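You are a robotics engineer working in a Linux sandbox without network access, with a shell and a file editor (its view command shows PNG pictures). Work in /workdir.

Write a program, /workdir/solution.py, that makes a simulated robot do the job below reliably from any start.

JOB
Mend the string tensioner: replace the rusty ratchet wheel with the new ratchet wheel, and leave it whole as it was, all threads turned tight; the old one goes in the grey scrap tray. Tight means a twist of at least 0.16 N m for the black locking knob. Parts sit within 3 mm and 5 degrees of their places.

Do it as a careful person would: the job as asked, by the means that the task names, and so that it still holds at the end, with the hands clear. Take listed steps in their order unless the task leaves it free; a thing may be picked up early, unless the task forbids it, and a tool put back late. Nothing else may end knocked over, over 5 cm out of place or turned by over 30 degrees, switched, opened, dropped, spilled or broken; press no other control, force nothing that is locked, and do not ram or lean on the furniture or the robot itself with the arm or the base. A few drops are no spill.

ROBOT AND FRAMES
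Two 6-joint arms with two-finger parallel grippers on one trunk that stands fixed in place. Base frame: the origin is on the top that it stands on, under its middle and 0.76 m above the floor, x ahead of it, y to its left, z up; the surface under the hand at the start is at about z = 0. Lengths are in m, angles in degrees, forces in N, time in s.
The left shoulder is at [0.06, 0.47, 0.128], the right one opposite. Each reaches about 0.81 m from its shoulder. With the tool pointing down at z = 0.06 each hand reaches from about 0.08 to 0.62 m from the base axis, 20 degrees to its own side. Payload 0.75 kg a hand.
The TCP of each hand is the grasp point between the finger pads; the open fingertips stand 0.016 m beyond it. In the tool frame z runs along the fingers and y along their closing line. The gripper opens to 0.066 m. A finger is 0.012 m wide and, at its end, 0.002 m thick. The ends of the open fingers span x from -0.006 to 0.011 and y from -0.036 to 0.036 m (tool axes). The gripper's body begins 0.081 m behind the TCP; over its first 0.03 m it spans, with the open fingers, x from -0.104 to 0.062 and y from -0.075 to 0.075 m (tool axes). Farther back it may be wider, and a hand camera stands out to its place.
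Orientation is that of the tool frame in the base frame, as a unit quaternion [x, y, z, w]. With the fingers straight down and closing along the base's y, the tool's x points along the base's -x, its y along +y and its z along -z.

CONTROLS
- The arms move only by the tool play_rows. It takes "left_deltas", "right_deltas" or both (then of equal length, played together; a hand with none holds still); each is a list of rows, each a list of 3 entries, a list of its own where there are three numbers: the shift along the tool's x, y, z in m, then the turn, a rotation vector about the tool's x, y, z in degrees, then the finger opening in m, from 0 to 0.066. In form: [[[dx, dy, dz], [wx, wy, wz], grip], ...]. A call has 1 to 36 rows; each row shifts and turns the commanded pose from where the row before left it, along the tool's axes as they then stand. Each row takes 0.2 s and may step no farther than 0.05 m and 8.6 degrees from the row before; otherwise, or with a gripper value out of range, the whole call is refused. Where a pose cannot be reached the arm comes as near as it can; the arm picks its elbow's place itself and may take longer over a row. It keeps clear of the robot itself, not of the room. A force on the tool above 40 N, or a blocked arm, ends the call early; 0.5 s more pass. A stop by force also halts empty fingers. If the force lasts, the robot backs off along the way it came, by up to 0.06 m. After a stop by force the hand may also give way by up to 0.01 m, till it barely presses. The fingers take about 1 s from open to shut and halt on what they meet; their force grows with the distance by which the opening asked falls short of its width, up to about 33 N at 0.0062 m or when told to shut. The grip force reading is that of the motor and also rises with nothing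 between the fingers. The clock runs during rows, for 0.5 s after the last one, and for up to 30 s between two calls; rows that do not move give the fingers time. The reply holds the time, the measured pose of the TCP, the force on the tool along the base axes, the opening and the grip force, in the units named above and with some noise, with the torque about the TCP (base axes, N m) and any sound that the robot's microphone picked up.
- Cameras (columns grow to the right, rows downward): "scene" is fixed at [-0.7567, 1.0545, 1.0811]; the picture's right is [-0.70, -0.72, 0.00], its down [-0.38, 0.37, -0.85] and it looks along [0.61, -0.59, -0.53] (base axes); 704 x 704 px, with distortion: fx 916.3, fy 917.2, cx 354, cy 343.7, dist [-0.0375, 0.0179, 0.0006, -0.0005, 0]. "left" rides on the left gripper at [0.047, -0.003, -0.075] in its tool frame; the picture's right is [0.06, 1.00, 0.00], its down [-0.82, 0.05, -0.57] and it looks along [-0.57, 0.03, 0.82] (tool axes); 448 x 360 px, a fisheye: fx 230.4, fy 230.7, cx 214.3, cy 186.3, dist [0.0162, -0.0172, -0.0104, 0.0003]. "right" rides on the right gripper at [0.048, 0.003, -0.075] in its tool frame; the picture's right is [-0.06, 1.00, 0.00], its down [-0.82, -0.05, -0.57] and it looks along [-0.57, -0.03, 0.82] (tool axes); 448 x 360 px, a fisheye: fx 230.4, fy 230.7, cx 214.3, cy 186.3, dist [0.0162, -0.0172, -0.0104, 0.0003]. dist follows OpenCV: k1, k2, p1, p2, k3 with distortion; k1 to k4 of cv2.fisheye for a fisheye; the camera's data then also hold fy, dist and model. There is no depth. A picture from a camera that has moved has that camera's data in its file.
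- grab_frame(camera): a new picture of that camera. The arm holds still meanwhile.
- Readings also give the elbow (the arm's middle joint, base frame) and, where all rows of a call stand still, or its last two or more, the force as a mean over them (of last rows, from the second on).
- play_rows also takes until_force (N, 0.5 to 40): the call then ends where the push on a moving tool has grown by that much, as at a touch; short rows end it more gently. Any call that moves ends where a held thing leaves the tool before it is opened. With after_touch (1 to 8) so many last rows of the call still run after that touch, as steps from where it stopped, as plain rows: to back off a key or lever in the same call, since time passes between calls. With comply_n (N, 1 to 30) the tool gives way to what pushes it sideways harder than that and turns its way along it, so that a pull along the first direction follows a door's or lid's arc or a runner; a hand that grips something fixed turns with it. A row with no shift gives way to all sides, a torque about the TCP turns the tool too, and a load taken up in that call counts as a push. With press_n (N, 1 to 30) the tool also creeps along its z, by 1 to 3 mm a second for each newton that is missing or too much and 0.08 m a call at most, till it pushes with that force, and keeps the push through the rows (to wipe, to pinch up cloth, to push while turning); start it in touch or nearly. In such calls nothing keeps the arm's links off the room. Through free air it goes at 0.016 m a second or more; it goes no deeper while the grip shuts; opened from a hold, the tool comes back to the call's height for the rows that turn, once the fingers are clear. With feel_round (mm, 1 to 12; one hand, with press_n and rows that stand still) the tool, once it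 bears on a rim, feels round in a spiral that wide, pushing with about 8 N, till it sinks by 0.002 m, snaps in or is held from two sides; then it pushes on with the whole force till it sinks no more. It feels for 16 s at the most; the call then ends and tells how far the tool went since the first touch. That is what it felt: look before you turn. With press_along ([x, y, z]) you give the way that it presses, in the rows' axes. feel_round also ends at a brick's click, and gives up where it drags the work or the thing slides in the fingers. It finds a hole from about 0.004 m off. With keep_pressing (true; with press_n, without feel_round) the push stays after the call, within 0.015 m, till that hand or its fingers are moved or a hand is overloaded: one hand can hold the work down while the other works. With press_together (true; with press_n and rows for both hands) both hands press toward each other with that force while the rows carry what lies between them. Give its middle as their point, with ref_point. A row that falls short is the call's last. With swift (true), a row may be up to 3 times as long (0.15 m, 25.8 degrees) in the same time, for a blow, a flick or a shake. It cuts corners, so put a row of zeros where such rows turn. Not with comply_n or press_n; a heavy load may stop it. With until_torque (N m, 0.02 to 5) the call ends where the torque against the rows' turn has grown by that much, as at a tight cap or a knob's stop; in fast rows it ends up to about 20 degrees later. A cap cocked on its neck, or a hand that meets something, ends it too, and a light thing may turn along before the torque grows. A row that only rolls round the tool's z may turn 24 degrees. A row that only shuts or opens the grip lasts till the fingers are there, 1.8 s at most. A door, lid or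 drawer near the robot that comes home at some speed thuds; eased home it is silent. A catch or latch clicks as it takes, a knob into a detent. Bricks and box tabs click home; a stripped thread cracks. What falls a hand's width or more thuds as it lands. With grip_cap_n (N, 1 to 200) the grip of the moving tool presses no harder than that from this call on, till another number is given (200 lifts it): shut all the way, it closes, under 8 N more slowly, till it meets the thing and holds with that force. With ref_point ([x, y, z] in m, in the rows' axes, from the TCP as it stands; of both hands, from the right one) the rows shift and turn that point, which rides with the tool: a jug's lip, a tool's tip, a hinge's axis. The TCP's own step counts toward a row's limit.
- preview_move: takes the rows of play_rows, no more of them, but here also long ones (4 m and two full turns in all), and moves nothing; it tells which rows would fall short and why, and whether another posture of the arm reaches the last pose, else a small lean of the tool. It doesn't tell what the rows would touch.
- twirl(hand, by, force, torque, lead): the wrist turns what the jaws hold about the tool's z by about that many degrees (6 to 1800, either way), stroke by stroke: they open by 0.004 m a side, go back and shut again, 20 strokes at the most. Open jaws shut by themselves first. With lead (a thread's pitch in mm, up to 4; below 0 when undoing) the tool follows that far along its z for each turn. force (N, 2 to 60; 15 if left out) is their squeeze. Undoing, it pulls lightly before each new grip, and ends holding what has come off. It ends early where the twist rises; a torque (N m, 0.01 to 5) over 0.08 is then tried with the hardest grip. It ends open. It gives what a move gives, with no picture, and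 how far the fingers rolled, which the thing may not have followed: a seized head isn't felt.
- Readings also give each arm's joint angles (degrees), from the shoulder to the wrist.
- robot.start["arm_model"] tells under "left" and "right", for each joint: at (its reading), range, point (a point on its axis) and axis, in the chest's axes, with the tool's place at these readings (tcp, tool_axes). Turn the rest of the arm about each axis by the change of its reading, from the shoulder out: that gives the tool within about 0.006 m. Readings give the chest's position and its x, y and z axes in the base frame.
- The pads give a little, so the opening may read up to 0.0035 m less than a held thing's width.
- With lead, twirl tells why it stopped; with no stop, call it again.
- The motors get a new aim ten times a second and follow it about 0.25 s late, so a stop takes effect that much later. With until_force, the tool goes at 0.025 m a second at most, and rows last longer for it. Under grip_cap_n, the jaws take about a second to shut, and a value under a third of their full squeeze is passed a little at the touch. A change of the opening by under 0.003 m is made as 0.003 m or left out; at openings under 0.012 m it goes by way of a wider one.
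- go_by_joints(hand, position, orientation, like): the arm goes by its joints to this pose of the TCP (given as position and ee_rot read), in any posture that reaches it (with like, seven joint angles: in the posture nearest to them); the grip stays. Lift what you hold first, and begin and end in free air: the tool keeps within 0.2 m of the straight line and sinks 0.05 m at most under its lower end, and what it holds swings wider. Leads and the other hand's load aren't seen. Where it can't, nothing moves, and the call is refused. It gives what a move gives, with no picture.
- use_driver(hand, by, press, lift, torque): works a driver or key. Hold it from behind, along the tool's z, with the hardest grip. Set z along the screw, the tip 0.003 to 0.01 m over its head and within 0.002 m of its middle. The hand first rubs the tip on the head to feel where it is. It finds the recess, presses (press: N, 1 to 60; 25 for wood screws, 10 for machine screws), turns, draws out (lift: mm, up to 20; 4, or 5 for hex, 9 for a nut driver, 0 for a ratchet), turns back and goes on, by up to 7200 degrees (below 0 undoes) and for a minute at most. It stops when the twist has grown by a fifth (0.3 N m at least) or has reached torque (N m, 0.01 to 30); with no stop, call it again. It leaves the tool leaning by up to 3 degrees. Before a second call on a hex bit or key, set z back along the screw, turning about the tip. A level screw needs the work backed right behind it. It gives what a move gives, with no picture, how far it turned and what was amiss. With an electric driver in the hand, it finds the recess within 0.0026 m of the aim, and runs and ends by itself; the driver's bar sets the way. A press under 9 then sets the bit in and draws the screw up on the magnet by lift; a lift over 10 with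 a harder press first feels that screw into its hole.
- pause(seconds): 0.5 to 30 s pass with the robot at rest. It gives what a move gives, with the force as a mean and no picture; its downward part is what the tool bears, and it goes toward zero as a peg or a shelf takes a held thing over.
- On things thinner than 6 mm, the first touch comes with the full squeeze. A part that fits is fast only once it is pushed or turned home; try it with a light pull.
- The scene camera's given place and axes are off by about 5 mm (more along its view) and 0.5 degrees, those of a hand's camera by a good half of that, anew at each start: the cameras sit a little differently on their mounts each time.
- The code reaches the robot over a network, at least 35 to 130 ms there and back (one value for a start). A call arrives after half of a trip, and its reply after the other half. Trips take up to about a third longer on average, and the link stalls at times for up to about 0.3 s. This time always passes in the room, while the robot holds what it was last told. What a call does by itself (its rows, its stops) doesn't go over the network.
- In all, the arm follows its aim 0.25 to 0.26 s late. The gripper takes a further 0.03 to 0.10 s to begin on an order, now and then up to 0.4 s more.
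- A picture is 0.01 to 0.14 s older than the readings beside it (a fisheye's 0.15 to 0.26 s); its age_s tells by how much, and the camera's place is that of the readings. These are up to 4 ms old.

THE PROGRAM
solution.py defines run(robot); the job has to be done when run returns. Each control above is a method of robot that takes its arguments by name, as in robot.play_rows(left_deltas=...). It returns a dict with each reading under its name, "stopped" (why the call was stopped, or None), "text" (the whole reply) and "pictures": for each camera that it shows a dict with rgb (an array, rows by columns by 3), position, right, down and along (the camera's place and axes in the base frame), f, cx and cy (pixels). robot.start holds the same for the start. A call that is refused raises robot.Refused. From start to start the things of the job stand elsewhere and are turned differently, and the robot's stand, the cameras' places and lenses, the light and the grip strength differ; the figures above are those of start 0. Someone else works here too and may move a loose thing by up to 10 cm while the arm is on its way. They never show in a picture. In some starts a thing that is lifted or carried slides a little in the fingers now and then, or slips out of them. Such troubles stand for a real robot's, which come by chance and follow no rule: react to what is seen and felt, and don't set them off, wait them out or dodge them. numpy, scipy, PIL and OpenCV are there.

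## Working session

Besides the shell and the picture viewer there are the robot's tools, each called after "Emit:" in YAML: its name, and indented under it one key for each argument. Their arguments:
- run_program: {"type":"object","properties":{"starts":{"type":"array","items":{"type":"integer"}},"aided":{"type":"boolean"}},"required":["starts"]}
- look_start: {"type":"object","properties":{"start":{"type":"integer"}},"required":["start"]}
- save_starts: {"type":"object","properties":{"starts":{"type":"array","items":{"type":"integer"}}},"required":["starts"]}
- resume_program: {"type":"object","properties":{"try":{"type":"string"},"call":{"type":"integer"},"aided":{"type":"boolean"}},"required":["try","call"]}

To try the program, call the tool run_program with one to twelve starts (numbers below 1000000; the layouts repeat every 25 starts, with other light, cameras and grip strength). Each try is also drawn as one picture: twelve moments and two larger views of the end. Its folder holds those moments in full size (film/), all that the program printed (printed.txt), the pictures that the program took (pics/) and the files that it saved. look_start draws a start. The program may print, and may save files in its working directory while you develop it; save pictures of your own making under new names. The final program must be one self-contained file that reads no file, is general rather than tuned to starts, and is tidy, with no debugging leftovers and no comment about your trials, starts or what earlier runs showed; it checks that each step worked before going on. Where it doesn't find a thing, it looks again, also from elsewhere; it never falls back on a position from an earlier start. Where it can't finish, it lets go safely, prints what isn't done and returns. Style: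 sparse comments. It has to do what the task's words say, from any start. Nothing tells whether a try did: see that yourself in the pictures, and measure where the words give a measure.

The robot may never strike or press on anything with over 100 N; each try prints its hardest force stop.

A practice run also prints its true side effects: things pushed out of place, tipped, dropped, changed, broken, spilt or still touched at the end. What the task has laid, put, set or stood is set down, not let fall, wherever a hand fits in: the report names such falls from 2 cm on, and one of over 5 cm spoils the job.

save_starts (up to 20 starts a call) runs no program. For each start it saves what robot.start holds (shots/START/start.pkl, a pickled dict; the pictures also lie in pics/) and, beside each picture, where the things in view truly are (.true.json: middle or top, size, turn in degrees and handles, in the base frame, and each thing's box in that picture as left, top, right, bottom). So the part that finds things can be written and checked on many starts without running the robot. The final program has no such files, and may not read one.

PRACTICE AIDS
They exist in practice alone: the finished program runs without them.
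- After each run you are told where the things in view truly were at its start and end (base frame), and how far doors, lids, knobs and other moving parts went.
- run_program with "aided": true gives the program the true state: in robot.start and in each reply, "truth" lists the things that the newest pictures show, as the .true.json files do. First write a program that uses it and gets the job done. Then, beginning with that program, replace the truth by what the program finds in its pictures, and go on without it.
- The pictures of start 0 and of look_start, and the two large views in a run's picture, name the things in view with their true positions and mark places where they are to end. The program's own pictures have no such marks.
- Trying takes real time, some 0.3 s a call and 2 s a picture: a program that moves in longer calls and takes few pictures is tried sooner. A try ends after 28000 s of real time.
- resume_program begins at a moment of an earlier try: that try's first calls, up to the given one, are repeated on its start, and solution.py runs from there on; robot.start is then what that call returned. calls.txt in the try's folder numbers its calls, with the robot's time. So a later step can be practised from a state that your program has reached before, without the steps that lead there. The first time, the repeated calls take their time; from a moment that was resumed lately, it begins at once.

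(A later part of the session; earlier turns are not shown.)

```bash
cd /workdir; ./mk.sh tj; cp core.py solution.py; rm -rf src_046; cp -r src src_046; cat src/b_view.py src/c_edges.py src/d_calibrate.py; python3 -m pyflakes solution.py 2>&1 | head; grep -n "truth\|open(\|pickle\|DEV" solution.py; wc -l solution.py
```

```text
class Grid:
    """A level raster: columns run along x, rows along y."""

    def __init__(self, low, high, cell):
        self.low, self.cell = np.array(low, float), cell
        self.x, self.y = np.meshgrid(np.arange(low[0], high[0], cell, dtype=np.float32),
                                     np.arange(low[1], high[1], cell, dtype=np.float32))

    def points(self, z):
        return np.dstack([self.x, self.y, np.full_like(self.x, z)])

    def place(self, cells):
        return self.low + self.cell * np.asarray(cells, float)

    def coarser(self, times):
        return Grid(self.low, self.place(np.subtract(self.x.shape[::-1], 0.5)), times * self.cell)

    def cells(self, xy):
        return (np.asarray(xy)[..., :2] - self.low) / self.cell


TABLE = Grid((-0.05, -0.6), (0.6, 0.55), 0.001)


class View:
    """A hand camera's picture with its true pose."""

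    def __init__(self, picture, arm):
        self.arm, self.width = arm, arm.width
        self.rgb = np.asarray(picture["rgb"], np.float32)
        self.gray = cv2.cvtColor(self.rgb, cv2.COLOR_RGB2GRAY)
        self.tone = np.sqrt(self.rgb * (100 / max(np.median(self.gray), 10)) + 8)
        self.soft = cv2.GaussianBlur(self.tone, (0, 0), 0.6)
        self.f = np.array([picture["f"], picture["fy"]], np.float32)
        self.c = np.array([picture["cx"], picture["cy"]], np.float32)
        self.k = [float(k) for k in picture["dist"]]
        R, t = given_pose(picture)
        tool = R @ arm.eye_R.T
        self.q = arm.ik(t - tool @ arm.eye_t, tool, arm.q)
        self.place(arm.errors)
        self.free = self.clear_of_fingers()

    def pose(self, errors):
        p, R = self.arm.true_pose(self.q, errors)
        return R @ rot(errors[11:14]) @ self.arm.eye_R, p + R @ (self.arm.eye_t + errors[14:]), p, R

    def place(self, errors):
        self.R, self.t, self.tool_p, self.tool_R = self.pose(errors)

    def bent(self, angle):
        a2, k = angle * angle, self.k
        return 1 + a2 * (k[0] + a2 * (k[1] + a2 * (k[2] + a2 * k[3])))

    def project(self, points):
        points = np.asarray(points)
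        c = (points - self.t.astype(points.dtype)) @ self.R.astype(points.dtype)
        r = np.hypot(c[..., 0], c[..., 1]) + 1e-9
        angle = np.arctan2(r, c[..., 2])
        pixels = c[..., :2] * (angle * self.bent(angle) / r)[..., None] * self.f + self.c
        return np.where((angle < 1.25)[..., None], pixels, -99)

    def rays(self, pixels):
        a = (np.asarray(pixels, float) - self.c) / self.f
        d = np.linalg.norm(a, axis=-1) + 1e-12
        angle = d.copy()
        for _ in range(8):
            angle = d / self.bent(angle)
        return np.concatenate([a * (np.sin(angle) / d)[..., None], np.cos(angle)[..., None]], -1) @ self.R.T

    def on_level(self, pixels, z):
        rays = self.rays(pixels)
        return self.t + rays * ((z - self.t[2]) / rays[..., 2:])

    def sample(self, image, points, how=cv2.INTER_LINEAR):
        u = self.project(points).astype(np.float32)
        return cv2.remap(image, u[..., 0], u[..., 1], how)

    def clear_of_fingers(self):
        free = np.zeros(self.gray.shape, np.uint8)
        cv2.circle(free, tuple(int(c) for c in self.c), 245, 1, -1)
        half = self.width / 2
        for side in (-1, 1):
            finger = np.array([[x, side * (half + y), z] for x, y, z in (
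                (0.012, -0.002, 0.019), (0.012, 0.006, 0.019), (-0.008, -0.002, 0.019), (-0.008, 0.006, 0.019),
                (0.014, -0.002, -0.04), (0.014, 0.03, -0.03), (0.014, 0.045, -0.05), (-0.03, -0.002, -0.07),
                (0.005, -0.002, -0.07), (-0.01, 0.05, -0.07))])
            pixels = self.project(self.tool_p + finger @ self.tool_R.T)
            corner = [[free.shape[1] * (side > 0), y] for y in (170, free.shape[0])]
            hull = cv2.convexHull(np.vstack([pixels[pixels[:, 0] != -99], corner]).astype(np.int32))
            cv2.fillConvexPoly(free, hull, 0)
        return free

    def without(self, points):
        """The same view, with what lies behind these points left out."""
        view, pixels = copy.copy(self), self.project(points)
        view.free = cv2.fillConvexPoly(self.free.copy(), cv2.convexHull(pixels.astype(np.int32)), 0)
        return view

    def flatten(self):
        """Lays the picture on the table, with even contrast."""
        points = TABLE.points(0.0)
        near = np.hypot(TABLE.x - self.t[0], TABLE.y - self.t[1]) < 1.5 * self.t[2]
        seen = ((self.sample(self.free, points, cv2.INTER_NEAREST) > 0) & near).astype(np.float32)
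        gray = cv2.GaussianBlur(self.sample(self.gray, points), (0, 0), 0.8)
        weight = cv2.blur(seen, (25, 25)) + 1e-3
        gray = (gray - cv2.blur(gray * seen, (25, 25)) / weight) * seen
        gray /= np.sqrt(np.abs(cv2.blur(gray * gray, (25, 25))) / weight + 25)
        self.flat = np.clip(128 + 50 * gray, 0, 255).astype(np.uint8)
        self.flat_seen = cv2.erode(seen.astype(np.uint8), np.ones((17, 17), np.uint8))


class Outline:
    """Points on a thing's edges, in its own axes, with the way each edge runs (anticlockwise round the thing).

    side 1 marks lower edges, seen where the wall faces the camera, -1 upper edges, which stand
    out where it faces away, 0 edges seen all round. rough is how far the true edge strays.
    """

    def __init__(self, points, ways, side=0, rough=0.0):
        self.points, self.ways = np.array(points), np.array(ways)
        self.normals = np.cross(self.ways, UP)
        self.side, self.rough = side + np.zeros(len(points)), rough + np.zeros(len(points))
        self.visible = len(points) - np.abs(self.side).sum() / 2

    def __add__(self, other):
        return Outline(*(np.concatenate([getattr(self, name), getattr(other, name)])
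                         for name in ("points", "ways", "side", "rough")))


def ring(radius, z=0.0, side=0, rough=0.0):
    a = np.linspace(0, 2 * np.pi, int(24 + 2400 * radius), endpoint=False)
    return Outline(np.c_[radius * np.cos(a), radius * np.sin(a), z + 0 * a], np.c_[-np.sin(a), np.cos(a), 0 * a],
                   side, rough)


def line(a, b, side=0, gap=0.003):
    a, b = np.array(a), np.array(b)
    n = int(np.linalg.norm(b - a) / gap) + 1
    return Outline(np.linspace(a, b, n + 2)[1:-1], [unit(b - a)] * n, side)


def rectangle(length, width, side=0, corner=0.0):
    x, y = length / 2, width / 2
    edges = [line([s * x, s * (corner - y), 0], [s * x, s * (y - corner), 0], side)
             + line([s * (x - corner), s * y, 0], [s * (corner - x), s * y, 0], side) for s in (1, -1)]
    return edges[0] + edges[1]


def oval(length, width, fullness=2.2):
    circle = unit(ring(0.06).points)
    points = circle / np.linalg.norm(circle, fullness, axis=1, keepdims=True) * [length / 2, width / 2, 0]
    return Outline(points, unit(np.roll(points, -1, 0) - np.roll(points, 1, 0)))


def saw(radii, z, teeth, yaw):
    """A ratchet's teeth, whose steep flanks run anticlockwise from the first radius to the second."""
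    corners = [at(radius * toward(yaw + 2 * np.pi * k / teeth + angle), z)
               for k in range(teeth) for radius, angle in zip(radii, (0.0, 0.02))]
    flanks = [line(a, b, gap=0.0014) for a, b in zip(corners, corners[1:] + corners[:1])]
    return sum(flanks[1:], flanks[0])


def level_edges(view, grid, z):
    """Edge directions (as doubled angles) of a picture laid on the level z, and where it shows that level."""
    points = grid.points(z)
    seen = view.sample(view.free, points, cv2.INTER_NEAREST) > 0
    seen &= np.hypot(grid.x - view.t[0], grid.y - view.t[1]) < 1.7 * (view.t[2] - z)
    seen = cv2.erode(seen.astype(np.uint8), np.ones((3, 3), np.uint8)).astype(np.float32)
    image = cv2.GaussianBlur(view.sample(view.tone, points), (0, 0), 0.7)
    gx, gy = (cv2.Sobel(image, cv2.CV_32F, 1 - k, k, scale=0.125) for k in (0, 1))
    power = (gx * gx + gy * gy).sum(2)
    scale = seen / (power + cv2.blur(power, (5, 5)) + 0.02) * 1.6
    return (gx * gx - gy * gy).sum(2) * scale, 2 * (gx * gy).sum(2) * scale, seen


def outline_votes(edges, grid, outline, yaw=0.0):
    """For each cell as the outline's middle: the share of it that edges bear out, and the share in sight."""
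    points, normals = (a @ rot(UP * yaw).T for a in (outline.points, outline.normals))
    cells = points[:, :2] / grid.cell
    half = int(np.abs(cells).max()) + 2
    low = np.floor(cells).astype(int)
    weights = (normals[:, 0] ** 2 - normals[:, 1] ** 2, 2 * normals[:, 0] * normals[:, 1], np.ones(len(cells)))
    maps = []
    for image, weight in zip(edges, weights):
        kernel = np.zeros((2 * half + 1, 2 * half + 1), np.float32)
        for corner in ((0, 0), (0, 1), (1, 0), (1, 1)):
            share = np.prod(1 - np.abs(low + corner - cells), axis=1)
            np.add.at(kernel, (half + low[:, 1] + corner[1], half + low[:, 0] + corner[0]), weight * share)
        maps.append(cv2.filter2D(image, -1, kernel / len(cells), borderType=cv2.BORDER_CONSTANT))
    return maps[0] + maps[1], maps[2]


def peaks(score, grid, count=5, spacing=0.015):
    score, found = score.copy(), []
    for _ in range(count):
        row, column = np.unravel_index(np.argmax(score), score.shape)
        found.append((grid.place([column, row]), float(score[row, column])))
        cv2.circle(score, (int(column), int(row)), int(spacing / grid.cell), -1e9, -1)
    return found


def edges_across(view, outline, p, R, reach):
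    """Edges that cross the outline's normals within reach pixels.

    Gives, for each point in sight: how a change of pose moves it, its roughness in pixels, and
    the places and strengths of the edges along its normal.
    """
    points, normals = p + outline.points @ R.T, outline.normals @ R.T
    facing = (unit(view.t - points) * normals).sum(1)
    keep = (facing * outline.side >= 0) & (view.sample(view.free, points[None], cv2.INTER_NEAREST)[0] > 0)
    if keep.sum() < 4:
        return None
    points = points[keep]
    u = view.project(points)
    slopes = np.stack([view.project(points + 1e-5 * axis) - u for axis in R.T], 2) / 1e-5
    along = unit(np.einsum("nij,nj->ni", slopes, outline.ways[keep]))
    across = along[:, ::-1] * [1, -1]
    shift = np.einsum("ni,nij->nj", across, slopes)
    steps = np.arange(-reach - 1.5, reach + 1.6, 0.5)
    lanes = []
    for lane in (-1.2, 0.0, 1.2):
        pixels = (u[:, None] + across[:, None] * steps[:, None] + lane * along[:, None]).astype(np.float32)
        lanes.append(cv2.remap(view.soft, pixels[..., 0], pixels[..., 1], cv2.INTER_LINEAR,
                               borderMode=cv2.BORDER_REPLICATE))
    profile = sum(lanes) / 3
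    rise = np.linalg.norm(profile[:, 4:] - profile[:, :-4], axis=2) / 2
    sideways = np.linalg.norm(lanes[2] - lanes[0], axis=2)[:, 3:-3] / 2.4
    before, top, after = rise[:, :-2], rise[:, 1:-1], rise[:, 2:]
    places = steps[3:-3] + 0.25 * np.clip((after - before) / (2 * top - before - after + 1e-9), -1, 1)
    strengths = (top > before) * (top >= after) * top ** 2 / (top ** 2 + 4 * sideways ** 2 + 0.25 ** 2)
    rough = outline.rough[keep] * np.abs((shift * outline.normals[keep]).sum(1))
    return np.c_[shift, np.cross(outline.points[keep], shift)], rough, places, strengths ** 2, np.flatnonzero(keep)


def fit_outline(views, outline, p, R, spread, reach=6):
    """Moves a pose till its outline lies on edges; spread is how freely, along and about its own axes.

    Gives the pose, the share of the outline in sight that edges bear out, and the share in sight.
    """
    spread, moved = np.array(spread, float), np.zeros(6)
    for reach, blurs in ((reach, (reach / 2, reach / 3, reach / 4)), (4, (1.5, 1.2, 1.0)), (3, (0.8, 0.6, 0.6))):
        found = [e for e in (edges_across(view, outline, p, R, reach) for view in views) if e]
        if not found:
            return p, R, 0.0, 0.0
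        J, rough, places, strengths, _ = (np.concatenate(a) for a in zip(*found))
        J, step = J * spread, np.zeros(6)
        for blur in np.repeat(blurs, 3):
            width = np.hypot(blur, rough)
            pull = strengths * np.exp(-0.5 * ((places - (J @ step)[:, None]) / width[:, None]) ** 2)
            mass = pull.sum(1) + 1e-9
            weight = mass / (mass + 0.15) / width ** 2 / 4
            aim = (pull * places).sum(1) / mass
            step = np.linalg.solve(J.T @ (J * weight[:, None]) + np.eye(6), J.T @ (weight * aim) - moved)
        moved += step
        p, R = p + R @ (step * spread)[:3], R @ rot((step * spread)[3:])
    return p, R, float(np.sqrt(pull.max(1)).mean()), len(J) / len(views) / outline.visible


def shared_rays(a, b, levels):
    """Rays, in camera axes, to spots of the cloth that two views both show."""
    both = a.flat_seen & b.flat_seen
    if both.sum() < 3000:
        return None
    here = cv2.goodFeaturesToTrack(a.flat, 200, 0.15, 8, mask=both, blockSize=9)
    if here is None:
        return None
    there, found, unlike = cv2.calcOpticalFlowPyrLK(a.flat, b.flat, here, None, winSize=(17, 17), maxLevel=levels)
    good = (found[:, 0] > 0) & (unlike[:, 0] < 14)
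    if good.sum() < 20:
        return None
    here, there = here[good, 0], there[good, 0]
    _, flat = cv2.findHomography(here, there, cv2.RANSAC, 1.0)
    if flat is None or flat.sum() < 20:
        return None
    return [unit(np.c_[TABLE.place(c[flat[:, 0] > 0]), np.zeros(flat.sum())] - v.t) @ v.R
            for c, v in ((here, a), (there, b))]


def table_misses(pose_a, rays_a, pose_b, rays_b):
    """How far apart matched rays meet the table, as an angle."""
    spots, reach = [], []
    for (R, t), rays in ((pose_a, rays_a), (pose_b, rays_b)):
        rays = rays @ R.T
        reach.append(-t[2] / rays[:, 2:])
        spots.append(t[:2] + rays[:, :2] * reach[-1])
    return ((spots[0] - spots[1]) / np.hypot(*reach)).ravel()


def fingertips_seen(views):
    """Where the fingertips lie in the camera's axes, from views that were all taken with open fingers."""
    view = copy.copy(views[0])
    view.soft = np.median([other.soft for other in views], 0).astype(np.float32)
    view.free = np.ones_like(view.free)
    half = np.mean([other.width for other in views]) / 2 + 0.0002
    fingers = [line([0.0071, s * half, 0.016], [-0.001, s * half, 0.016], gap=0.0007)
               + line([-0.0023, s * half, 0.014], [-0.0088, s * half, -0.024], gap=0.0015)
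               + line([0.0086, s * (half + 0.002), 0.0136], [0.0134, s * (half + 0.0164), -0.014], gap=0.0012)
               for s in (-1, 1)]
    shifts = [[x, y, 0.0] for x in (-0.003, 0.003) for y in (-0.003, 0.003)]
    fits = [fit_outline([view], fingers[0] + fingers[1], view.tool_p + view.tool_R @ shift, view.tool_R,
                        [0.004] * 3 + [0] * 3, reach=12) for shift in shifts]
    p, R, borne, _ = max(fits, key=lambda fit: fit[2])
    return (p + R @ TIPS - view.t) @ view.R if borne > 0.6 else None


def calibrate(arm, views):
    """Finds the arm's errors with which all views agree on the cloth and show the fingers where they are."""
    spread = np.r_[np.radians([0.6, 0.6, 3, 3, 3, 0.5, 0.5, 1e-3]), 1e-6, 1e-6, 0.002,
                   np.radians([0.3] * 3), [0.003] * 3]
    tips = fingertips_seen(views)
    for levels in (3, 2, 0):
        for view in views:
            view.flatten()
        pairs = [(i, j, shared_rays(views[i], views[j], levels)) for i in range(len(views)) for j in range(i)]
        pairs = [pair for pair in pairs if pair[2]]
        if len(pairs) < len(views) - 1:
            return False

        def misses(x):
            poses = [view.pose(x * spread) for view in views]
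            e = np.concatenate([table_misses(poses[i][:2], a, poses[j][:2], b) for i, j, (a, b) in pairs]) / 0.002
            R, t, tool_p, tool_R = poses[0]
            off = [] if tips is None else ((tool_p + tool_R @ TIPS - t) @ R - tips) / 0.00005
            return np.r_[e / (1 + e * e) ** 0.25, off, 4 * x]

        fit = least_squares(misses, arm.errors / spread, max_nfev=25)
        arm.errors = fit.x * spread
        for view in views:
            view.place(arm.errors)
    arm.read(arm.reply)
    return np.median(np.abs(fit.fun)) < 0.8


def bare_cloth(views):
    """Where views from different places agree on the table's level, so that nothing stands there."""
    def mean(image):
        return cv2.blur(image, (21, 21))

    for view in views:
        view.flatten()
    flats = [cv2.GaussianBlur(view.flat.astype(np.float32) - 128, (0, 0), 1.0) for view in views]
    flats = [flat / np.sqrt(mean(flat * flat) + 30) for flat in flats]
    bare = np.zeros(TABLE.x.shape, np.uint8)
    for i, a in enumerate(views):
        for j, b in enumerate(views[:i]):
            if apart(a.t, b.t) > 0.06:
                bare |= (mean(flats[i] * flats[j]) > 0.55) & a.flat_seen & b.flat_seen
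    return bare
python3.13: No module named pyflakes
1635 solution.py
```

Emit:
run_program:
  starts: [124,125,126,127,128,129,130,131,132,133,134,135]

```text
start 124: the program ran to its end; ended at 838 s after 454 calls; force stops 0; side effects: none; picture: runs/046_start124/film.png
truly, at the start (base frame, m): tensioner base middle [0.169, -0.111, 0.061], turned -83.0 degrees; new ratchet wheel middle [0.223, 0.224, 0.016], turned -82.0 degrees; brass drum half middle [0.169, -0.111, 0.052], turned -83.0 degrees; blue drum half middle [0.169, -0.111, 0.066], turned -83.0 degrees; white nylon collar middle [0.169, -0.111, 0.081], turned -83.0 degrees; red hand wheel middle [0.169, -0.111, 0.098], turned -83.0 degrees; black locking knob middle [0.169, -0.111, 0.12], turned -83.0 degrees; rusty ratchet wheel middle [0.169, -0.111, 0.038], turned -83.0 degrees; winder scrap top [0.289, -0.325, 0.004], turned -80.0 degrees; string hook middle [0.403, 0.603, 0.006], turned 96.0 degrees; stringing awl middle [0.396, 0.667, 0.006], turned 70.0 degrees; grey scrap tray middle [0.289, -0.325, 0.016], turned -80.0 degrees; spare part board middle [0.223, 0.224, 0.01], turned -82.0 degrees
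truly, at the end (base frame, m): tensioner base middle [0.169, -0.111, 0.061], turned -83.0 degrees; new ratchet wheel middle [0.17, -0.111, 0.038], turned -38.0 degrees; brass drum half middle [0.17, -0.111, 0.052], turned -85.0 degrees; blue drum half middle [0.17, -0.111, 0.066], turned -85.0 degrees; white nylon collar middle [0.17, -0.111, 0.081], turned -67.0 degrees; red hand wheel middle [0.17, -0.111, 0.098], turned -82.0 degrees; black locking knob middle [0.169, -0.111, 0.12], turned -109.0 degrees; rusty ratchet wheel middle [0.289, -0.325, 0.012], turned -171.0 degrees; winder scrap top [0.289, -0.325, 0.004], turned -80.0 degrees; grey scrap tray middle [0.289, -0.325, 0.016], turned -80.0 degrees; spare part board middle [0.223, 0.224, 0.01], turned -82.0 degrees; tensioner leaflet middle [0.511, -0.107, 0.133], turned -88.0 degrees
Trying again: the new ratchet wheel is not where it should be.
The tensioner is mended.

start 125: the program ran to its end; ended at 895 s after 482 calls; force stops 0; side effects: none; picture: runs/046_start125/film.png
truly, at the start (base frame, m): tensioner base middle [0.29, -0.054, 0.061], turned -76.0 degrees; new ratchet wheel middle [0.217, 0.25, 0.016], turned 8.0 degrees; brass drum half middle [0.29, -0.054, 0.052], turned -76.0 degrees; blue drum half middle [0.29, -0.054, 0.066], turned -76.0 degrees; white nylon collar middle [0.29, -0.054, 0.081], turned -76.0 degrees; red hand wheel middle [0.29, -0.054, 0.098], turned -76.0 degrees; black locking knob middle [0.29, -0.054, 0.12], turned -76.0 degrees; rusty ratchet wheel middle [0.29, -0.054, 0.038], turned -76.0 degrees; winder scrap top [0.295, -0.33, 0.004], turned -114.0 degrees; grey scrap tray middle [0.295, -0.33, 0.016], turned -114.0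 degrees; string hook middle [0.403, 0.603, 0.006], turned 96.0 degrees; stringing awl middle [0.396, 0.667, 0.006], turned 70.0 degrees; tensioner leaflet middle [0.536, -0.091, 0.133], turned -85.0 degrees; purple racket string middle [0.64, 0.457, 0.001]; spare part board middle [0.244, 0.222, 0.01], turned -98.0 degrees; torn-off packet strip middle [0.615, 0.664, 0.0], its own corners [[0.664, 0.639, 0.0], [0.669, 0.658, 0.0], [0.565, 0.688, 0.0], [0.56, 0.67, 0.0]], 100% lying open
truly, at the end (base frame, m): tensioner base middle [0.29, -0.055, 0.061], turned -76.0 degrees; new ratchet wheel middle [0.29, -0.055, 0.038], turned -15.0 degrees; brass drum half middle [0.29, -0.055, 0.052], turned -77.0 degrees; blue drum half middle [0.29, -0.055, 0.066], turned -77.0 degrees; white nylon collar middle [0.29, -0.055, 0.081], turned -94.0 degrees; red hand wheel middle [0.29, -0.055, 0.098], turned -63.0 degrees; black locking knob middle [0.29, -0.055, 0.12], turned 6.0 degrees; rusty ratchet wheel middle [0.297, -0.328, 0.012], turned 156.0 degrees; winder scrap top [0.295, -0.33, 0.004], turned -114.0 degrees; grey scrap tray middle [0.295, -0.33, 0.016], turned -114.0 degrees; spare part board middle [0.244, 0.222, 0.01], turned -98.0 degrees; string hook middle [0.403, 0.603, 0.006], turned 96.0 degrees; stringing awl middle [0.396, 0.667, 0.006], turned 70.0 degrees; tensioner leaflet middle [0.536, -0.091, 0.133], turned -85.0 degrees
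Trying again: the new ratchet wheel is not where it should be.
Trying again: the new ratchet wheel is not where it should be.
Trying again: the white nylon collar jams on the spindle.
Trying again: the black locking knob is not where it should be.
The tensioner is mended.

start 126: the program ran to its end; ended at 713 s after 403 calls; force stops 0; side effects: none; picture: runs/046_start126/film.png
truly, at the start (base frame, m): tensioner base middle [0.191, -0.048, 0.061], turned -97.0 degrees; new ratchet wheel middle [0.123, 0.212, 0.015], turned 118.0 degrees; brass drum half middle [0.191, -0.048, 0.052], turned -97.0 degrees; blue drum half middle [0.191, -0.048, 0.066], turned -97.0 degrees; white nylon collar middle [0.191, -0.048, 0.081], turned -97.0 degrees; red hand wheel middle [0.191, -0.048, 0.098], turned -97.0 degrees; black locking knob middle [0.191, -0.048, 0.12], turned -97.0 degrees; rusty ratchet wheel middle [0.191, -0.048, 0.038], turned -97.0 degrees; winder scrap top [0.219, -0.351, 0.004], turned -58.0 degrees; grey scrap tray middle [0.219, -0.351, 0.016], turned -58.0 degrees; string hook middle [0.303, 0.603, 0.006], turned 96.0 degrees; stringing awl middle [0.296, 0.667, 0.006], turned 70.0 degrees; purple racket string middle [0.54, 0.457, 0.001]; spare part board middle [0.169, 0.207, 0.01], turned -67.0 degrees; torn-off packet strip middle [0.514, 0.664, 0.0], its own corners [[0.563, 0.64, 0.0], [0.569, 0.658, 0.0], [0.465, 0.688, 0.0], [0.46, 0.67, 0.0]], 100% lying open; tensioner leaflet middle [0.434, -0.052, 0.133], turned -94.0 degrees
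truly, at the end (base frame, m): tensioner base middle [0.191, -0.048, 0.061], turned -97.0 degrees; new ratchet wheel middle [0.192, -0.048, 0.038], turned 64.0 degrees; brass drum half middle [0.192, -0.048, 0.052], turned -97.0 degrees; blue drum half middle [0.191, -0.048, 0.066], turned -98.0 degrees; white nylon collar middle [0.191, -0.048, 0.081], turned -88.0 degrees; red hand wheel middle [0.192, -0.048, 0.098], turned -97.0 degrees; black locking knob middle [0.191, -0.048, 0.12], turned -115.0 degrees; rusty ratchet wheel middle [0.217, -0.351, 0.012], turned -148.0 degrees; winder scrap top [0.219, -0.351, 0.004], turned -58.0 degrees; grey scrap tray middle [0.219, -0.351, 0.016], turned -58.0 degrees; spare part board middle [0.169, 0.207, 0.01], turned -67.0 degrees; string hook middle [0.303, 0.603, 0.006], turned 96.0 degrees; stringing awl middle [0.296, 0.667, 0.006], turned 70.0 degrees; purple racket string middle [0.54, 0.457, 0.001]; tensioner leaflet middle [0.434, -0.052, 0.133], turned -94.0 degrees
The tensioner is mended.

start 127: the program ran to its end; ended at 898 s after 493 calls; force stops 0; side effects: none; picture: runs/046_start127/film.png
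truly, at the start (base frame, m): tensioner base middle [0.2, -0.021, 0.061], turned -57.0 degrees; new ratchet wheel middle [0.198, 0.234, 0.015], turned 53.0 degrees; brass drum half middle [0.2, -0.021, 0.052], turned -57.0 degrees; blue drum half middle [0.2, -0.021, 0.066], turned -57.0 degrees; white nylon collar middle [0.2, -0.021, 0.081], turned -57.0 degrees; red hand wheel middle [0.2, -0.021, 0.098], turned -57.0 degrees; black locking knob middle [0.2, -0.021, 0.12], turned -57.0 degrees; rusty ratchet wheel middle [0.2, -0.021, 0.038], turned -57.0 degrees; winder scrap top [0.235, -0.272, 0.004], turned -56.0 degrees; tensioner leaflet middle [0.441, -0.108, 0.133], turned -90.0 degrees; grey scrap tray middle [0.235, -0.272, 0.016], turned -56.0 degrees; purple racket string middle [0.54, 0.457, 0.001]; string hook middle [0.303, 0.603, 0.006], turned 96.0 degrees; stringing awl middle [0.296, 0.667, 0.006], turned 70.0 degrees; torn-off packet strip middle [0.514, 0.664, 0.0], its own corners [[0.563, 0.64, 0.0], [0.569, 0.658, 0.0], [0.465, 0.688, 0.0], [0.46, 0.67, 0.0]], 100% lying open; green-grip racket middle [0.599, 0.345, 0.011], turned 86.0 degrees
truly, at the end (base frame, m): tensioner base middle [0.2, -0.021, 0.061], turned -57.0 degrees; new ratchet wheel middle [0.2, -0.021, 0.038], turned -134.0 degrees; brass drum half middle [0.2, -0.022, 0.052], turned -44.0 degrees; blue drum half middle [0.2, -0.021, 0.066], turned -56.0 degrees; white nylon collar middle [0.2, -0.021, 0.081], turned -57.0 degrees; red hand wheel middle [0.2, -0.021, 0.098], turned -58.0 degrees; black locking knob middle [0.2, -0.021, 0.12], turned -27.0 degrees; rusty ratchet wheel middle [0.234, -0.272, 0.012], turned -147.0 degrees; winder scrap top [0.235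, -0.272, 0.004], turned -56.0 degrees; grey scrap tray middle [0.235, -0.272, 0.016], turned -56.0 degrees; spare part board middle [0.141, 0.226, 0.01], turned -113.0 degrees; string hook middle [0.303, 0.603, 0.006], turned 96.0 degrees; stringing awl middle [0.296, 0.667, 0.006], turned 70.0 degrees; tensioner leaflet middle [0.441, -0.108, 0.133], turned -90.0 degrees; purple racket string middle [0.54, 0.457, 0.001]
Trying again: the new ratchet wheel is not where it should be.
The tensioner is mended.

start 128: the program ran to its end; ended at 684 s after 376 calls; force stops 0; side effects: none; picture: runs/046_start128/film.png
truly, at the start (base frame, m): tensioner base middle [0.178, 0.022, 0.061], turned -106.0 degrees; new ratchet wheel middle [0.16, 0.214, 0.016], turned -70.0 degrees; brass drum half middle [0.178, 0.022, 0.052], turned -106.0 degrees; blue drum half middle [0.178, 0.022, 0.066], turned -106.0 degrees; white nylon collar middle [0.178, 0.022, 0.081], turned -106.0 degrees; red hand wheel middle [0.178, 0.022, 0.098], turned -106.0 degrees; black locking knob middle [0.178, 0.022, 0.12], turned -106.0 degrees; rusty ratchet wheel middle [0.178, 0.022, 0.038], turned -106.0 degrees; winder scrap top [0.264, -0.348, 0.004], turned -110.0 degrees; tensioner leaflet middle [0.491, -0.186, 0.133], turned -99.0 degrees; spare part board middle [0.191, 0.208, 0.01], turned -94.0 degrees; grey scrap tray middle [0.264, -0.348, 0.016], turned -110.0 degrees
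truly, at the end (base frame, m): tensioner base middle [0.178, 0.023, 0.061], turned -107.0 degrees; new ratchet wheel middle [0.178, 0.023, 0.038], turned -148.0 degrees; brass drum half middle [0.178, 0.023, 0.052], turned -108.0 degrees; blue drum half middle [0.178, 0.023, 0.066], turned -108.0 degrees; white nylon collar middle [0.178, 0.023, 0.081], turned -108.0 degrees; red hand wheel middle [0.178, 0.023, 0.098], turned -100.0 degrees; black locking knob middle [0.178, 0.023, 0.12], turned 179.0 degrees; rusty ratchet wheel middle [0.265, -0.346, 0.012], turned 165.0 degrees; winder scrap top [0.264, -0.348, 0.004], turned -110.0 degrees; grey scrap tray middle [0.264, -0.348, 0.016], turned -110.0 degrees; spare part board middle [0.191, 0.208, 0.01], turned -94.0 degrees; string hook middle [0.353, 0.603, 0.006], turned 96.0 degrees; tensioner leaflet middle [0.491, -0.186, 0.133], turned -99.0 degrees; stringing awl middle [0.346, 0.667, 0.006], turned 70.0 degrees; purple racket string middle [0.59, 0.457, 0.001]
The tensioner is mended.

start 129: the program ran to its end; ended at 754 s after 427 calls; force stops 0; side effects: none; picture: runs/046_start129/film.png
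truly, at the start (base frame, m): tensioner base middle [0.229, 0.041, 0.061], turned -119.0 degrees; new ratchet wheel middle [0.297, 0.283, 0.015], turned 126.0 degrees; brass drum half middle [0.229, 0.041, 0.052], turned -119.0 degrees; blue drum half middle [0.229, 0.041, 0.066], turned -119.0 degrees; white nylon collar middle [0.229, 0.041, 0.081], turned -119.0 degrees; red hand wheel middle [0.229, 0.041, 0.098], turned -119.0 degrees; black locking knob middle [0.229, 0.041, 0.12], turned -119.0 degrees; rusty ratchet wheel middle [0.229, 0.041, 0.038], turned -119.0 degrees; winder scrap top [0.343, -0.312, 0.004], turned -93.0 degrees; tensioner leaflet middle [0.543, -0.074, 0.133], turned -93.0 degrees; spare part board middle [0.255, 0.25, 0.01], turned -99.0 degrees; grey scrap tray middle [0.343, -0.312, 0.016], turned -93.0 degrees
truly, at the end (base frame, m): tensioner base middle [0.229, 0.041, 0.061], turned -119.0 degrees; new ratchet wheel middle [0.23, 0.041, 0.038], turned -38.0 degrees; brass drum half middle [0.23, 0.041, 0.052], turned -119.0 degrees; blue drum half middle [0.23, 0.041, 0.066], turned -118.0 degrees; white nylon collar middle [0.23, 0.041, 0.081], turned -127.0 degrees; red hand wheel middle [0.23, 0.042, 0.098], turned -118.0 degrees; black locking knob middle [0.229, 0.041, 0.12], turned 145.0 degrees; rusty ratchet wheel middle [0.344, -0.311, 0.012], turned 177.0 degrees; winder scrap top [0.343, -0.312, 0.004], turned -93.0 degrees; spare part board middle [0.255, 0.25, 0.01], turned -99.0 degrees; grey scrap tray middle [0.343, -0.312, 0.016], turned -93.0 degrees; string hook middle [0.403, 0.603, 0.006], turned 96.0 degrees; stringing awl middle [0.396, 0.667, 0.006], turned 70.0 degrees
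truly, parts that move: pliers handle turns from 0 (shut) to 32 (open) degrees: 0 at the start, 0 to 0 on the way, 0 at the end
The tensioner is mended.

start 130: the program ran to its end; ended at 643 s after 358 calls; force stops 0; side effects: none; picture: runs/046_start130/film.png
truly, at the start (base frame, m): tensioner base middle [0.207, -0.035, 0.061], turned -145.0 degrees; new ratchet wheel middle [0.206, 0.229, 0.015], turned -122.0 degrees; brass drum half middle [0.207, -0.035, 0.052], turned -145.0 degrees; blue drum half middle [0.207, -0.035, 0.066], turned -145.0 degrees; white nylon collar middle [0.207, -0.035, 0.081], turned -145.0 degrees; red hand wheel middle [0.207, -0.035, 0.098], turned -145.0 degrees; black locking knob middle [0.207, -0.035, 0.12], turned -145.0 degrees; rusty ratchet wheel middle [0.207, -0.035, 0.038], turned -145.0 degrees; winder scrap top [0.311, -0.327, 0.004], turned -86.0 degrees; grey scrap tray middle [0.311, -0.327, 0.016], turned -86.0 degrees; string hook middle [0.403, 0.603, 0.006], turned 96.0 degrees; stringing awl middle [0.396, 0.667, 0.006], turned 70.0 degrees; spare part board middle [0.261, 0.233, 0.01], turned -112.0 degrees; tensioner leaflet middle [0.524, -0.028, 0.133], turned -95.0 degrees
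truly, at the end (base frame, m): tensioner base middle [0.207, -0.035, 0.061], turned -145.0 degrees; new ratchet wheel middle [0.208, -0.035, 0.038], turned 121.0 degrees; brass drum half middle [0.208, -0.036, 0.052], turned -143.0 degrees; blue drum half middle [0.208, -0.035, 0.066], turned -145.0 degrees; white nylon collar middle [0.208, -0.035, 0.081], turned -137.0 degrees; red hand wheel middle [0.208, -0.035, 0.098], turned -145.0 degrees; black locking knob middle [0.207, -0.035, 0.12], turned 158.0 degrees; rusty ratchet wheel middle [0.311, -0.325, 0.012], turned -176.0 degrees; winder scrap top [0.311, -0.327, 0.004], turned -86.0 degrees; grey scrap tray middle [0.311, -0.327, 0.016], turned -86.0 degrees; spare part board middle [0.261, 0.233, 0.01], turned -112.0 degrees; string hook middle [0.403, 0.603, 0.006], turned 96.0 degrees; stringing awl middle [0.396, 0.667, 0.006], turned 70.0 degrees
The tensioner is mended.

start 131: the program ran to its end; ended at 694 s after 382 calls; force stops 0; side effects: none; picture: runs/046_start131/film.png
truly, at the start (base frame, m): tensioner base middle [0.164, -0.066, 0.061], turned -76.0 degrees; new ratchet wheel middle [0.227, 0.272, 0.015], turned -77.0 degrees; brass drum half middle [0.164, -0.066, 0.052], turned -76.0 degrees; blue drum half middle [0.164, -0.066, 0.066], turned -76.0 degrees; white nylon collar middle [0.164, -0.066, 0.081], turned -76.0 degrees; red hand wheel middle [0.164, -0.066, 0.098], turned -76.0 degrees; black locking knob middle [0.164, -0.066, 0.12], turned -76.0 degrees; rusty ratchet wheel middle [0.164, -0.066, 0.038], turned -76.0 degrees; winder scrap top [0.305, -0.309, 0.004], turned -91.0 degrees; grey scrap tray middle [0.305, -0.309, 0.016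], turned -91.0 degrees; string hook middle [0.403, 0.603, 0.006], turned 96.0 degrees; stringing awl middle [0.396, 0.667, 0.006], turned 70.0 degrees; tensioner leaflet middle [0.52, -0.155, 0.133], turned -89.0 degrees; spare part board middle [0.273, 0.267, 0.01], turned -67.0 degrees
truly, at the end (base frame, m): tensioner base middle [0.164, -0.068, 0.061], turned -76.0 degrees; new ratchet wheel middle [0.164, -0.068, 0.038], turned -111.0 degrees; brass drum half middle [0.164, -0.068, 0.052], turned -76.0 degrees; blue drum half middle [0.163, -0.068, 0.066], turned -77.0 degrees; white nylon collar middle [0.164, -0.068, 0.081], turned -78.0 degrees; red hand wheel middle [0.164, -0.068, 0.098], turned -76.0 degrees; black locking knob middle [0.164, -0.068, 0.12], turned -83.0 degrees; rusty ratchet wheel middle [0.305, -0.309, 0.012], turned 178.0 degrees; winder scrap top [0.305, -0.309, 0.004], turned -91.0 degrees; grey scrap tray middle [0.305, -0.309, 0.016], turned -91.0 degrees; spare part board middle [0.273, 0.267, 0.01], turned -67.0 degrees; string hook middle [0.403, 0.603, 0.006], turned 96.0 degrees; stringing awl middle [0.396, 0.667, 0.006], turned 70.0 degrees; tensioner leaflet middle [0.52, -0.155, 0.133], turned -89.0 degrees
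The tensioner is mended.

start 132: the program ran to its end; ended at 745 s after 434 calls; force stops 0; side effects: none; picture: runs/046_start132/film.png
truly, at the start (base frame, m): tensioner base middle [0.202, -0.097, 0.061], turned -101.0 degrees; new ratchet wheel middle [0.241, 0.255, 0.016], turned -43.0 degrees; brass drum half middle [0.202, -0.097, 0.052], turned -101.0 degrees; blue drum half middle [0.202, -0.097, 0.066], turned -101.0 degrees; white nylon collar middle [0.202, -0.097, 0.081], turned -101.0 degrees; red hand wheel middle [0.202, -0.097, 0.098], turned -101.0 degrees; black locking knob middle [0.202, -0.097, 0.12], turned -101.0 degrees; rusty ratchet wheel middle [0.202, -0.097, 0.038], turned -101.0 degrees; winder scrap top [0.299, -0.337, 0.004], turned -63.0 degrees; grey scrap tray middle [0.299, -0.337, 0.016], turned -63.0 degrees; string hook middle [0.403, 0.603, 0.006], turned 96.0 degrees; stringing awl middle [0.396, 0.667, 0.006], turned 70.0 degrees; spare part board middle [0.212, 0.246, 0.01], turned -124.0 degrees
truly, at the end (base frame, m): tensioner base middle [0.203, -0.096, 0.061], turned -101.0 degrees; new ratchet wheel middle [0.203, -0.096, 0.038], turned -139.0 degrees; brass drum half middle [0.203, -0.096, 0.052], turned -100.0 degrees; blue drum half middle [0.202, -0.096, 0.066], turned -130.0 degrees; white nylon collar middle [0.202, -0.096, 0.081], turned -100.0 degrees; red hand wheel middle [0.202, -0.097, 0.098], turned -101.0 degrees; black locking knob middle [0.203, -0.096, 0.12], turned -134.0 degrees; rusty ratchet wheel middle [0.298, -0.335, 0.012], turned -154.0 degrees; winder scrap top [0.299, -0.337, 0.004], turned -63.0 degrees; grey scrap tray middle [0.299, -0.337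, 0.016], turned -63.0 degrees; spare part board middle [0.211, 0.246, 0.01], turned -124.0 degrees; string hook middle [0.403, 0.603, 0.006], turned 96.0 degrees; stringing awl middle [0.396, 0.667, 0.006], turned 70.0 degrees; tensioner leaflet middle [0.512, -0.095, 0.133], turned -92.0 degrees
The tensioner is mended.

start 133: the program ran to its end; ended at 753 s after 425 calls; force stops 0; side effects: none; picture: runs/046_start133/film.png
truly, at the start (base frame, m): tensioner base middle [0.198, -0.083, 0.061], turned -38.0 degrees; new ratchet wheel middle [0.17, 0.236, 0.014], turned 33.0 degrees; brass drum half middle [0.198, -0.083, 0.052], turned -38.0 degrees; blue drum half middle [0.198, -0.083, 0.066], turned -38.0 degrees; white nylon collar middle [0.198, -0.083, 0.081], turned -38.0 degrees; red hand wheel middle [0.198, -0.083, 0.098], turned -38.0 degrees; black locking knob middle [0.198, -0.083, 0.12], turned -38.0 degrees; rusty ratchet wheel middle [0.198, -0.083, 0.038], turned -38.0 degrees; winder scrap top [0.196, -0.324, 0.004], turned -107.0 degrees; string hook middle [0.303, 0.553, 0.006], turned 96.0 degrees; stringing awl middle [0.296, 0.617, 0.006], turned 70.0 degrees; grey scrap tray middle [0.196, -0.324, 0.016], turned -107.0 degrees; tensioner leaflet middle [0.436, -0.123, 0.133], turned -92.0 degrees; purple racket string middle [0.54, 0.407, 0.001]; clipper lever middle [0.408, 0.722, 0.013], turned to -0.0 degrees (shut 0.0, open 16.0); torn-off packet strip middle [0.514, 0.614, 0.0], its own corners [[0.563, 0.59, 0.0], [0.569, 0.608, 0.0], [0.465, 0.638, 0.0], [0.46, 0.62, 0.0]], 100% lying open
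truly, at the end (base frame, m): tensioner base middle [0.198, -0.083, 0.061], turned -38.0 degrees; new ratchet wheel middle [0.198, -0.083, 0.038], turned 83.0 degrees; brass drum half middle [0.198, -0.083, 0.052], turned -37.0 degrees; blue drum half middle [0.198, -0.084, 0.066], turned -38.0 degrees; white nylon collar middle [0.198, -0.083, 0.081], turned -38.0 degrees; red hand wheel middle [0.198, -0.083, 0.098], turned -38.0 degrees; black locking knob middle [0.198, -0.083, 0.12], turned 2.0 degrees; rusty ratchet wheel middle [0.195, -0.32, 0.012], turned 154.0 degrees; winder scrap top [0.196, -0.324, 0.004], turned -107.0 degrees; grey scrap tray middle [0.196, -0.324, 0.016], turned -107.0 degrees; spare part board middle [0.169, 0.184, 0.01], turned -96.0 degrees; string hook middle [0.303, 0.553, 0.006], turned 96.0 degrees; stringing awl middle [0.296, 0.617, 0.006], turned 70.0 degrees; tensioner leaflet middle [0.436, -0.123, 0.133], turned -92.0 degrees; purple racket string middle [0.54, 0.407, 0.001]
truly, parts that move: clipper lever turns from 0 (shut) to 16 (open) degrees: -0 at the start, -0 to -0 on the way, -0 at the end
The tensioner is mended.

start 134: the program ran to its end; ended at 679 s after 385 calls; force stops 0; side effects: none; picture: runs/046_start134/film.png
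truly, at the start (base frame, m): tensioner base middle [0.23, -0.052, 0.061], turned -63.0 degrees; new ratchet wheel middle [0.218, 0.247, 0.015], turned 39.0 degrees; brass drum half middle [0.23, -0.052, 0.052], turned -63.0 degrees; blue drum half middle [0.23, -0.052, 0.066], turned -63.0 degrees; white nylon collar middle [0.23, -0.052, 0.081], turned -63.0 degrees; red hand wheel middle [0.23, -0.052, 0.098], turned -63.0 degrees; black locking knob middle [0.23, -0.052, 0.12], turned -63.0 degrees; rusty ratchet wheel middle [0.23, -0.052, 0.038], turned -63.0 degrees; winder scrap top [0.315, -0.302, 0.004], turned -78.0 degrees; grey scrap tray middle [0.315, -0.302, 0.016], turned -78.0 degrees; string hook middle [0.403, 0.603, 0.006], turned 96.0 degrees; stringing awl middle [0.396, 0.667, 0.006], turned 70.0 degrees; spare part board middle [0.256, 0.265, 0.01], turned -67.0 degrees; tensioner leaflet middle [0.535, -0.148, 0.133], turned -84.0 degrees
truly, at the end (base frame, m): tensioner base middle [0.23, -0.052, 0.061], turned -63.0 degrees; new ratchet wheel middle [0.23, -0.053, 0.038], turned -8.0 degrees; brass drum half middle [0.23, -0.052, 0.052], turned -64.0 degrees; blue drum half middle [0.23, -0.053, 0.066], turned -67.0 degrees; white nylon collar middle [0.23, -0.052, 0.081], turned -81.0 degrees; red hand wheel middle [0.23, -0.053, 0.098], turned -71.0 degrees; black locking knob middle [0.23, -0.052, 0.12], turned -39.0 degrees; rusty ratchet wheel middle [0.313, -0.303, 0.012], turned -174.0 degrees; winder scrap top [0.315, -0.302, 0.004], turned -78.0 degrees; spare part board middle [0.256, 0.265, 0.01], turned -67.0 degrees; grey scrap tray middle [0.315, -0.302, 0.016], turned -78.0 degrees; string hook middle [0.403,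 0.603, 0.006], turned 96.0 degrees; stringing awl middle [0.396, 0.667, 0.006], turned 70.0 degrees; tensioner leaflet middle [0.535, -0.148, 0.133], turned -84.0 degrees
The tensioner is mended.

start 135: the program ran to its end; ended at 736 s after 408 calls; force stops 0; side effects: none; picture: runs/046_start135/film.png
truly, at the start (base frame, m): tensioner base middle [0.25, -0.098, 0.061], turned -96.0 degrees; new ratchet wheel middle [0.216, 0.254, 0.016], turned 103.0 degrees; brass drum half middle [0.25, -0.098, 0.052], turned -96.0 degrees; blue drum half middle [0.25, -0.098, 0.066], turned -96.0 degrees; white nylon collar middle [0.25, -0.098, 0.081], turned -96.0 degrees; red hand wheel middle [0.25, -0.098, 0.098], turned -96.0 degrees; black locking knob middle [0.25, -0.098, 0.12], turned -96.0 degrees; rusty ratchet wheel middle [0.25, -0.098, 0.038], turned -96.0 degrees; winder scrap top [0.3, -0.324, 0.004], turned -75.0 degrees; string hook middle [0.403, 0.603, 0.006], turned 96.0 degrees; grey scrap tray middle [0.3, -0.324, 0.016], turned -75.0 degrees; stringing awl middle [0.396, 0.667, 0.006], turned 70.0 degrees; purple racket string middle [0.64, 0.457, 0.001]; spare part board middle [0.25, 0.234, 0.01], turned -75.0 degrees; torn-off packet strip middle [0.614, 0.664, 0.0], its own corners [[0.663, 0.64, 0.0], [0.669, 0.658, 0.0], [0.565, 0.688, 0.0], [0.56, 0.67, 0.0]], 100% lying open; clipper lever middle [0.508, 0.772, 0.013], turned to -0.0 degrees (shut 0.0, open 16.0)
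truly, at the end (base frame, m): tensioner base middle [0.25, -0.098, 0.061], turned -96.0 degrees; new ratchet wheel middle [0.25, -0.098, 0.038], turned 60.0 degrees; brass drum half middle [0.251, -0.098, 0.052], turned -97.0 degrees; blue drum half middle [0.25, -0.098, 0.066], turned -106.0 degrees; white nylon collar middle [0.25, -0.098, 0.081], turned -97.0 degrees; red hand wheel middle [0.251, -0.098, 0.098], turned -96.0 degrees; black locking knob middle [0.25, -0.098, 0.12], turned -116.0 degrees; rusty ratchet wheel middle [0.301, -0.322, 0.012], turned -165.0 degrees; winder scrap top [0.3, -0.324, 0.004], turned -75.0 degrees; grey scrap tray middle [0.3, -0.324, 0.016], turned -75.0 degrees; spare part board middle [0.25, 0.234, 0.01], turned -75.0 degrees; string hook middle [0.403, 0.603, 0.006], turned 96.0 degrees; stringing awl middle [0.396, 0.667, 0.006], turned 70.0 degrees; tensioner leaflet middle [0.513, -0.075, 0.133], turned -93.0 degrees
truly, parts that move: clipper lever turns from 0 (shut) to 16 (open) degrees: -0 at the start, -0 to -0 on the way, -0 at the end
The tensioner is mended.
```

View /workdir/runs/046_start125/film.png

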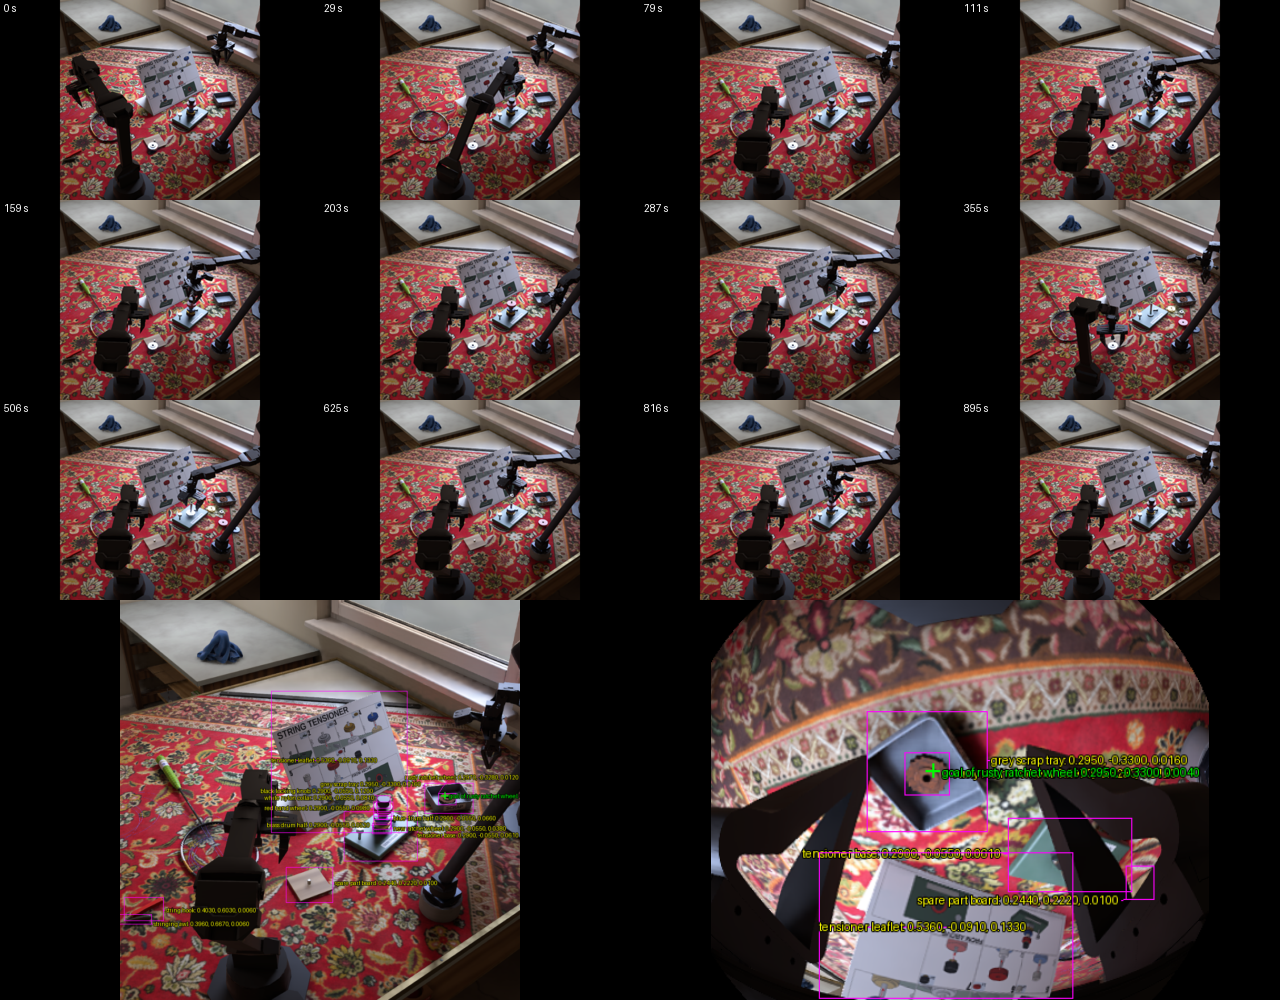

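```bash
cd /workdir; cat calls.py; for s in 124 125 127; do echo "## $s"; tail -2 runs/046_start$s/calls.txt | cut -c1-250; done; python3 calls.py 046_start125 195 440 | cut -c1-150 | head -250
```

```text
import sys,glob,pickle,numpy as np
np.set_printoptions(precision=1,suppress=True,linewidth=200)
d=glob.glob('runs/'+sys.argv[1])[0];st,log=pickle.load(open(d+'/log.pkl','rb'))
h=sys.argv[4] if len(sys.argv)>4 else 'right'
for n in range(int(sys.argv[2]),min(int(sys.argv[3]),len(log))+1):
    name,k,r=log[n-1]
    if name=='grab_frame': print(n,'pic');continue
    rows=k.get('right_deltas',k.get('left_deltas',[]))
    print(n,name[:5],len(rows),'dz %.1f'%(sum(x[0][2] for x in rows)*1000),{a:b for a,b in k.items() if 'deltas' not in a and a not in('position','orientation')} or '','t',r['time'],np.array(r[h+'_position'])*1000,np.array(r[h+'_wrist_force']),'w %.1f'%(r[h+'_gripper_width']*1000),(r['stopped'] or '')[:60])
## 124
453 837.1 s play_rows
454 837.9 s go_by_joints
## 125
481 894.6 s play_rows
482 895.4 s go_by_joints
## 127
492 896.8 s play_rows
493 897.6 s go_by_jointsTraceback (most recent call last):
  File "/workdir/calls.py", line 3, in <module>
    d=glob.glob('runs/'+sys.argv[1])[0];st,log=pickle.load(open(d+'/log.pkl','rb'))
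                                                           ~~~~^^^^^^^^^^^^^^^^^^^
FileNotFoundError: [Errno 2] No such file or directory: 'runs/046_start125/log.pkl'
```

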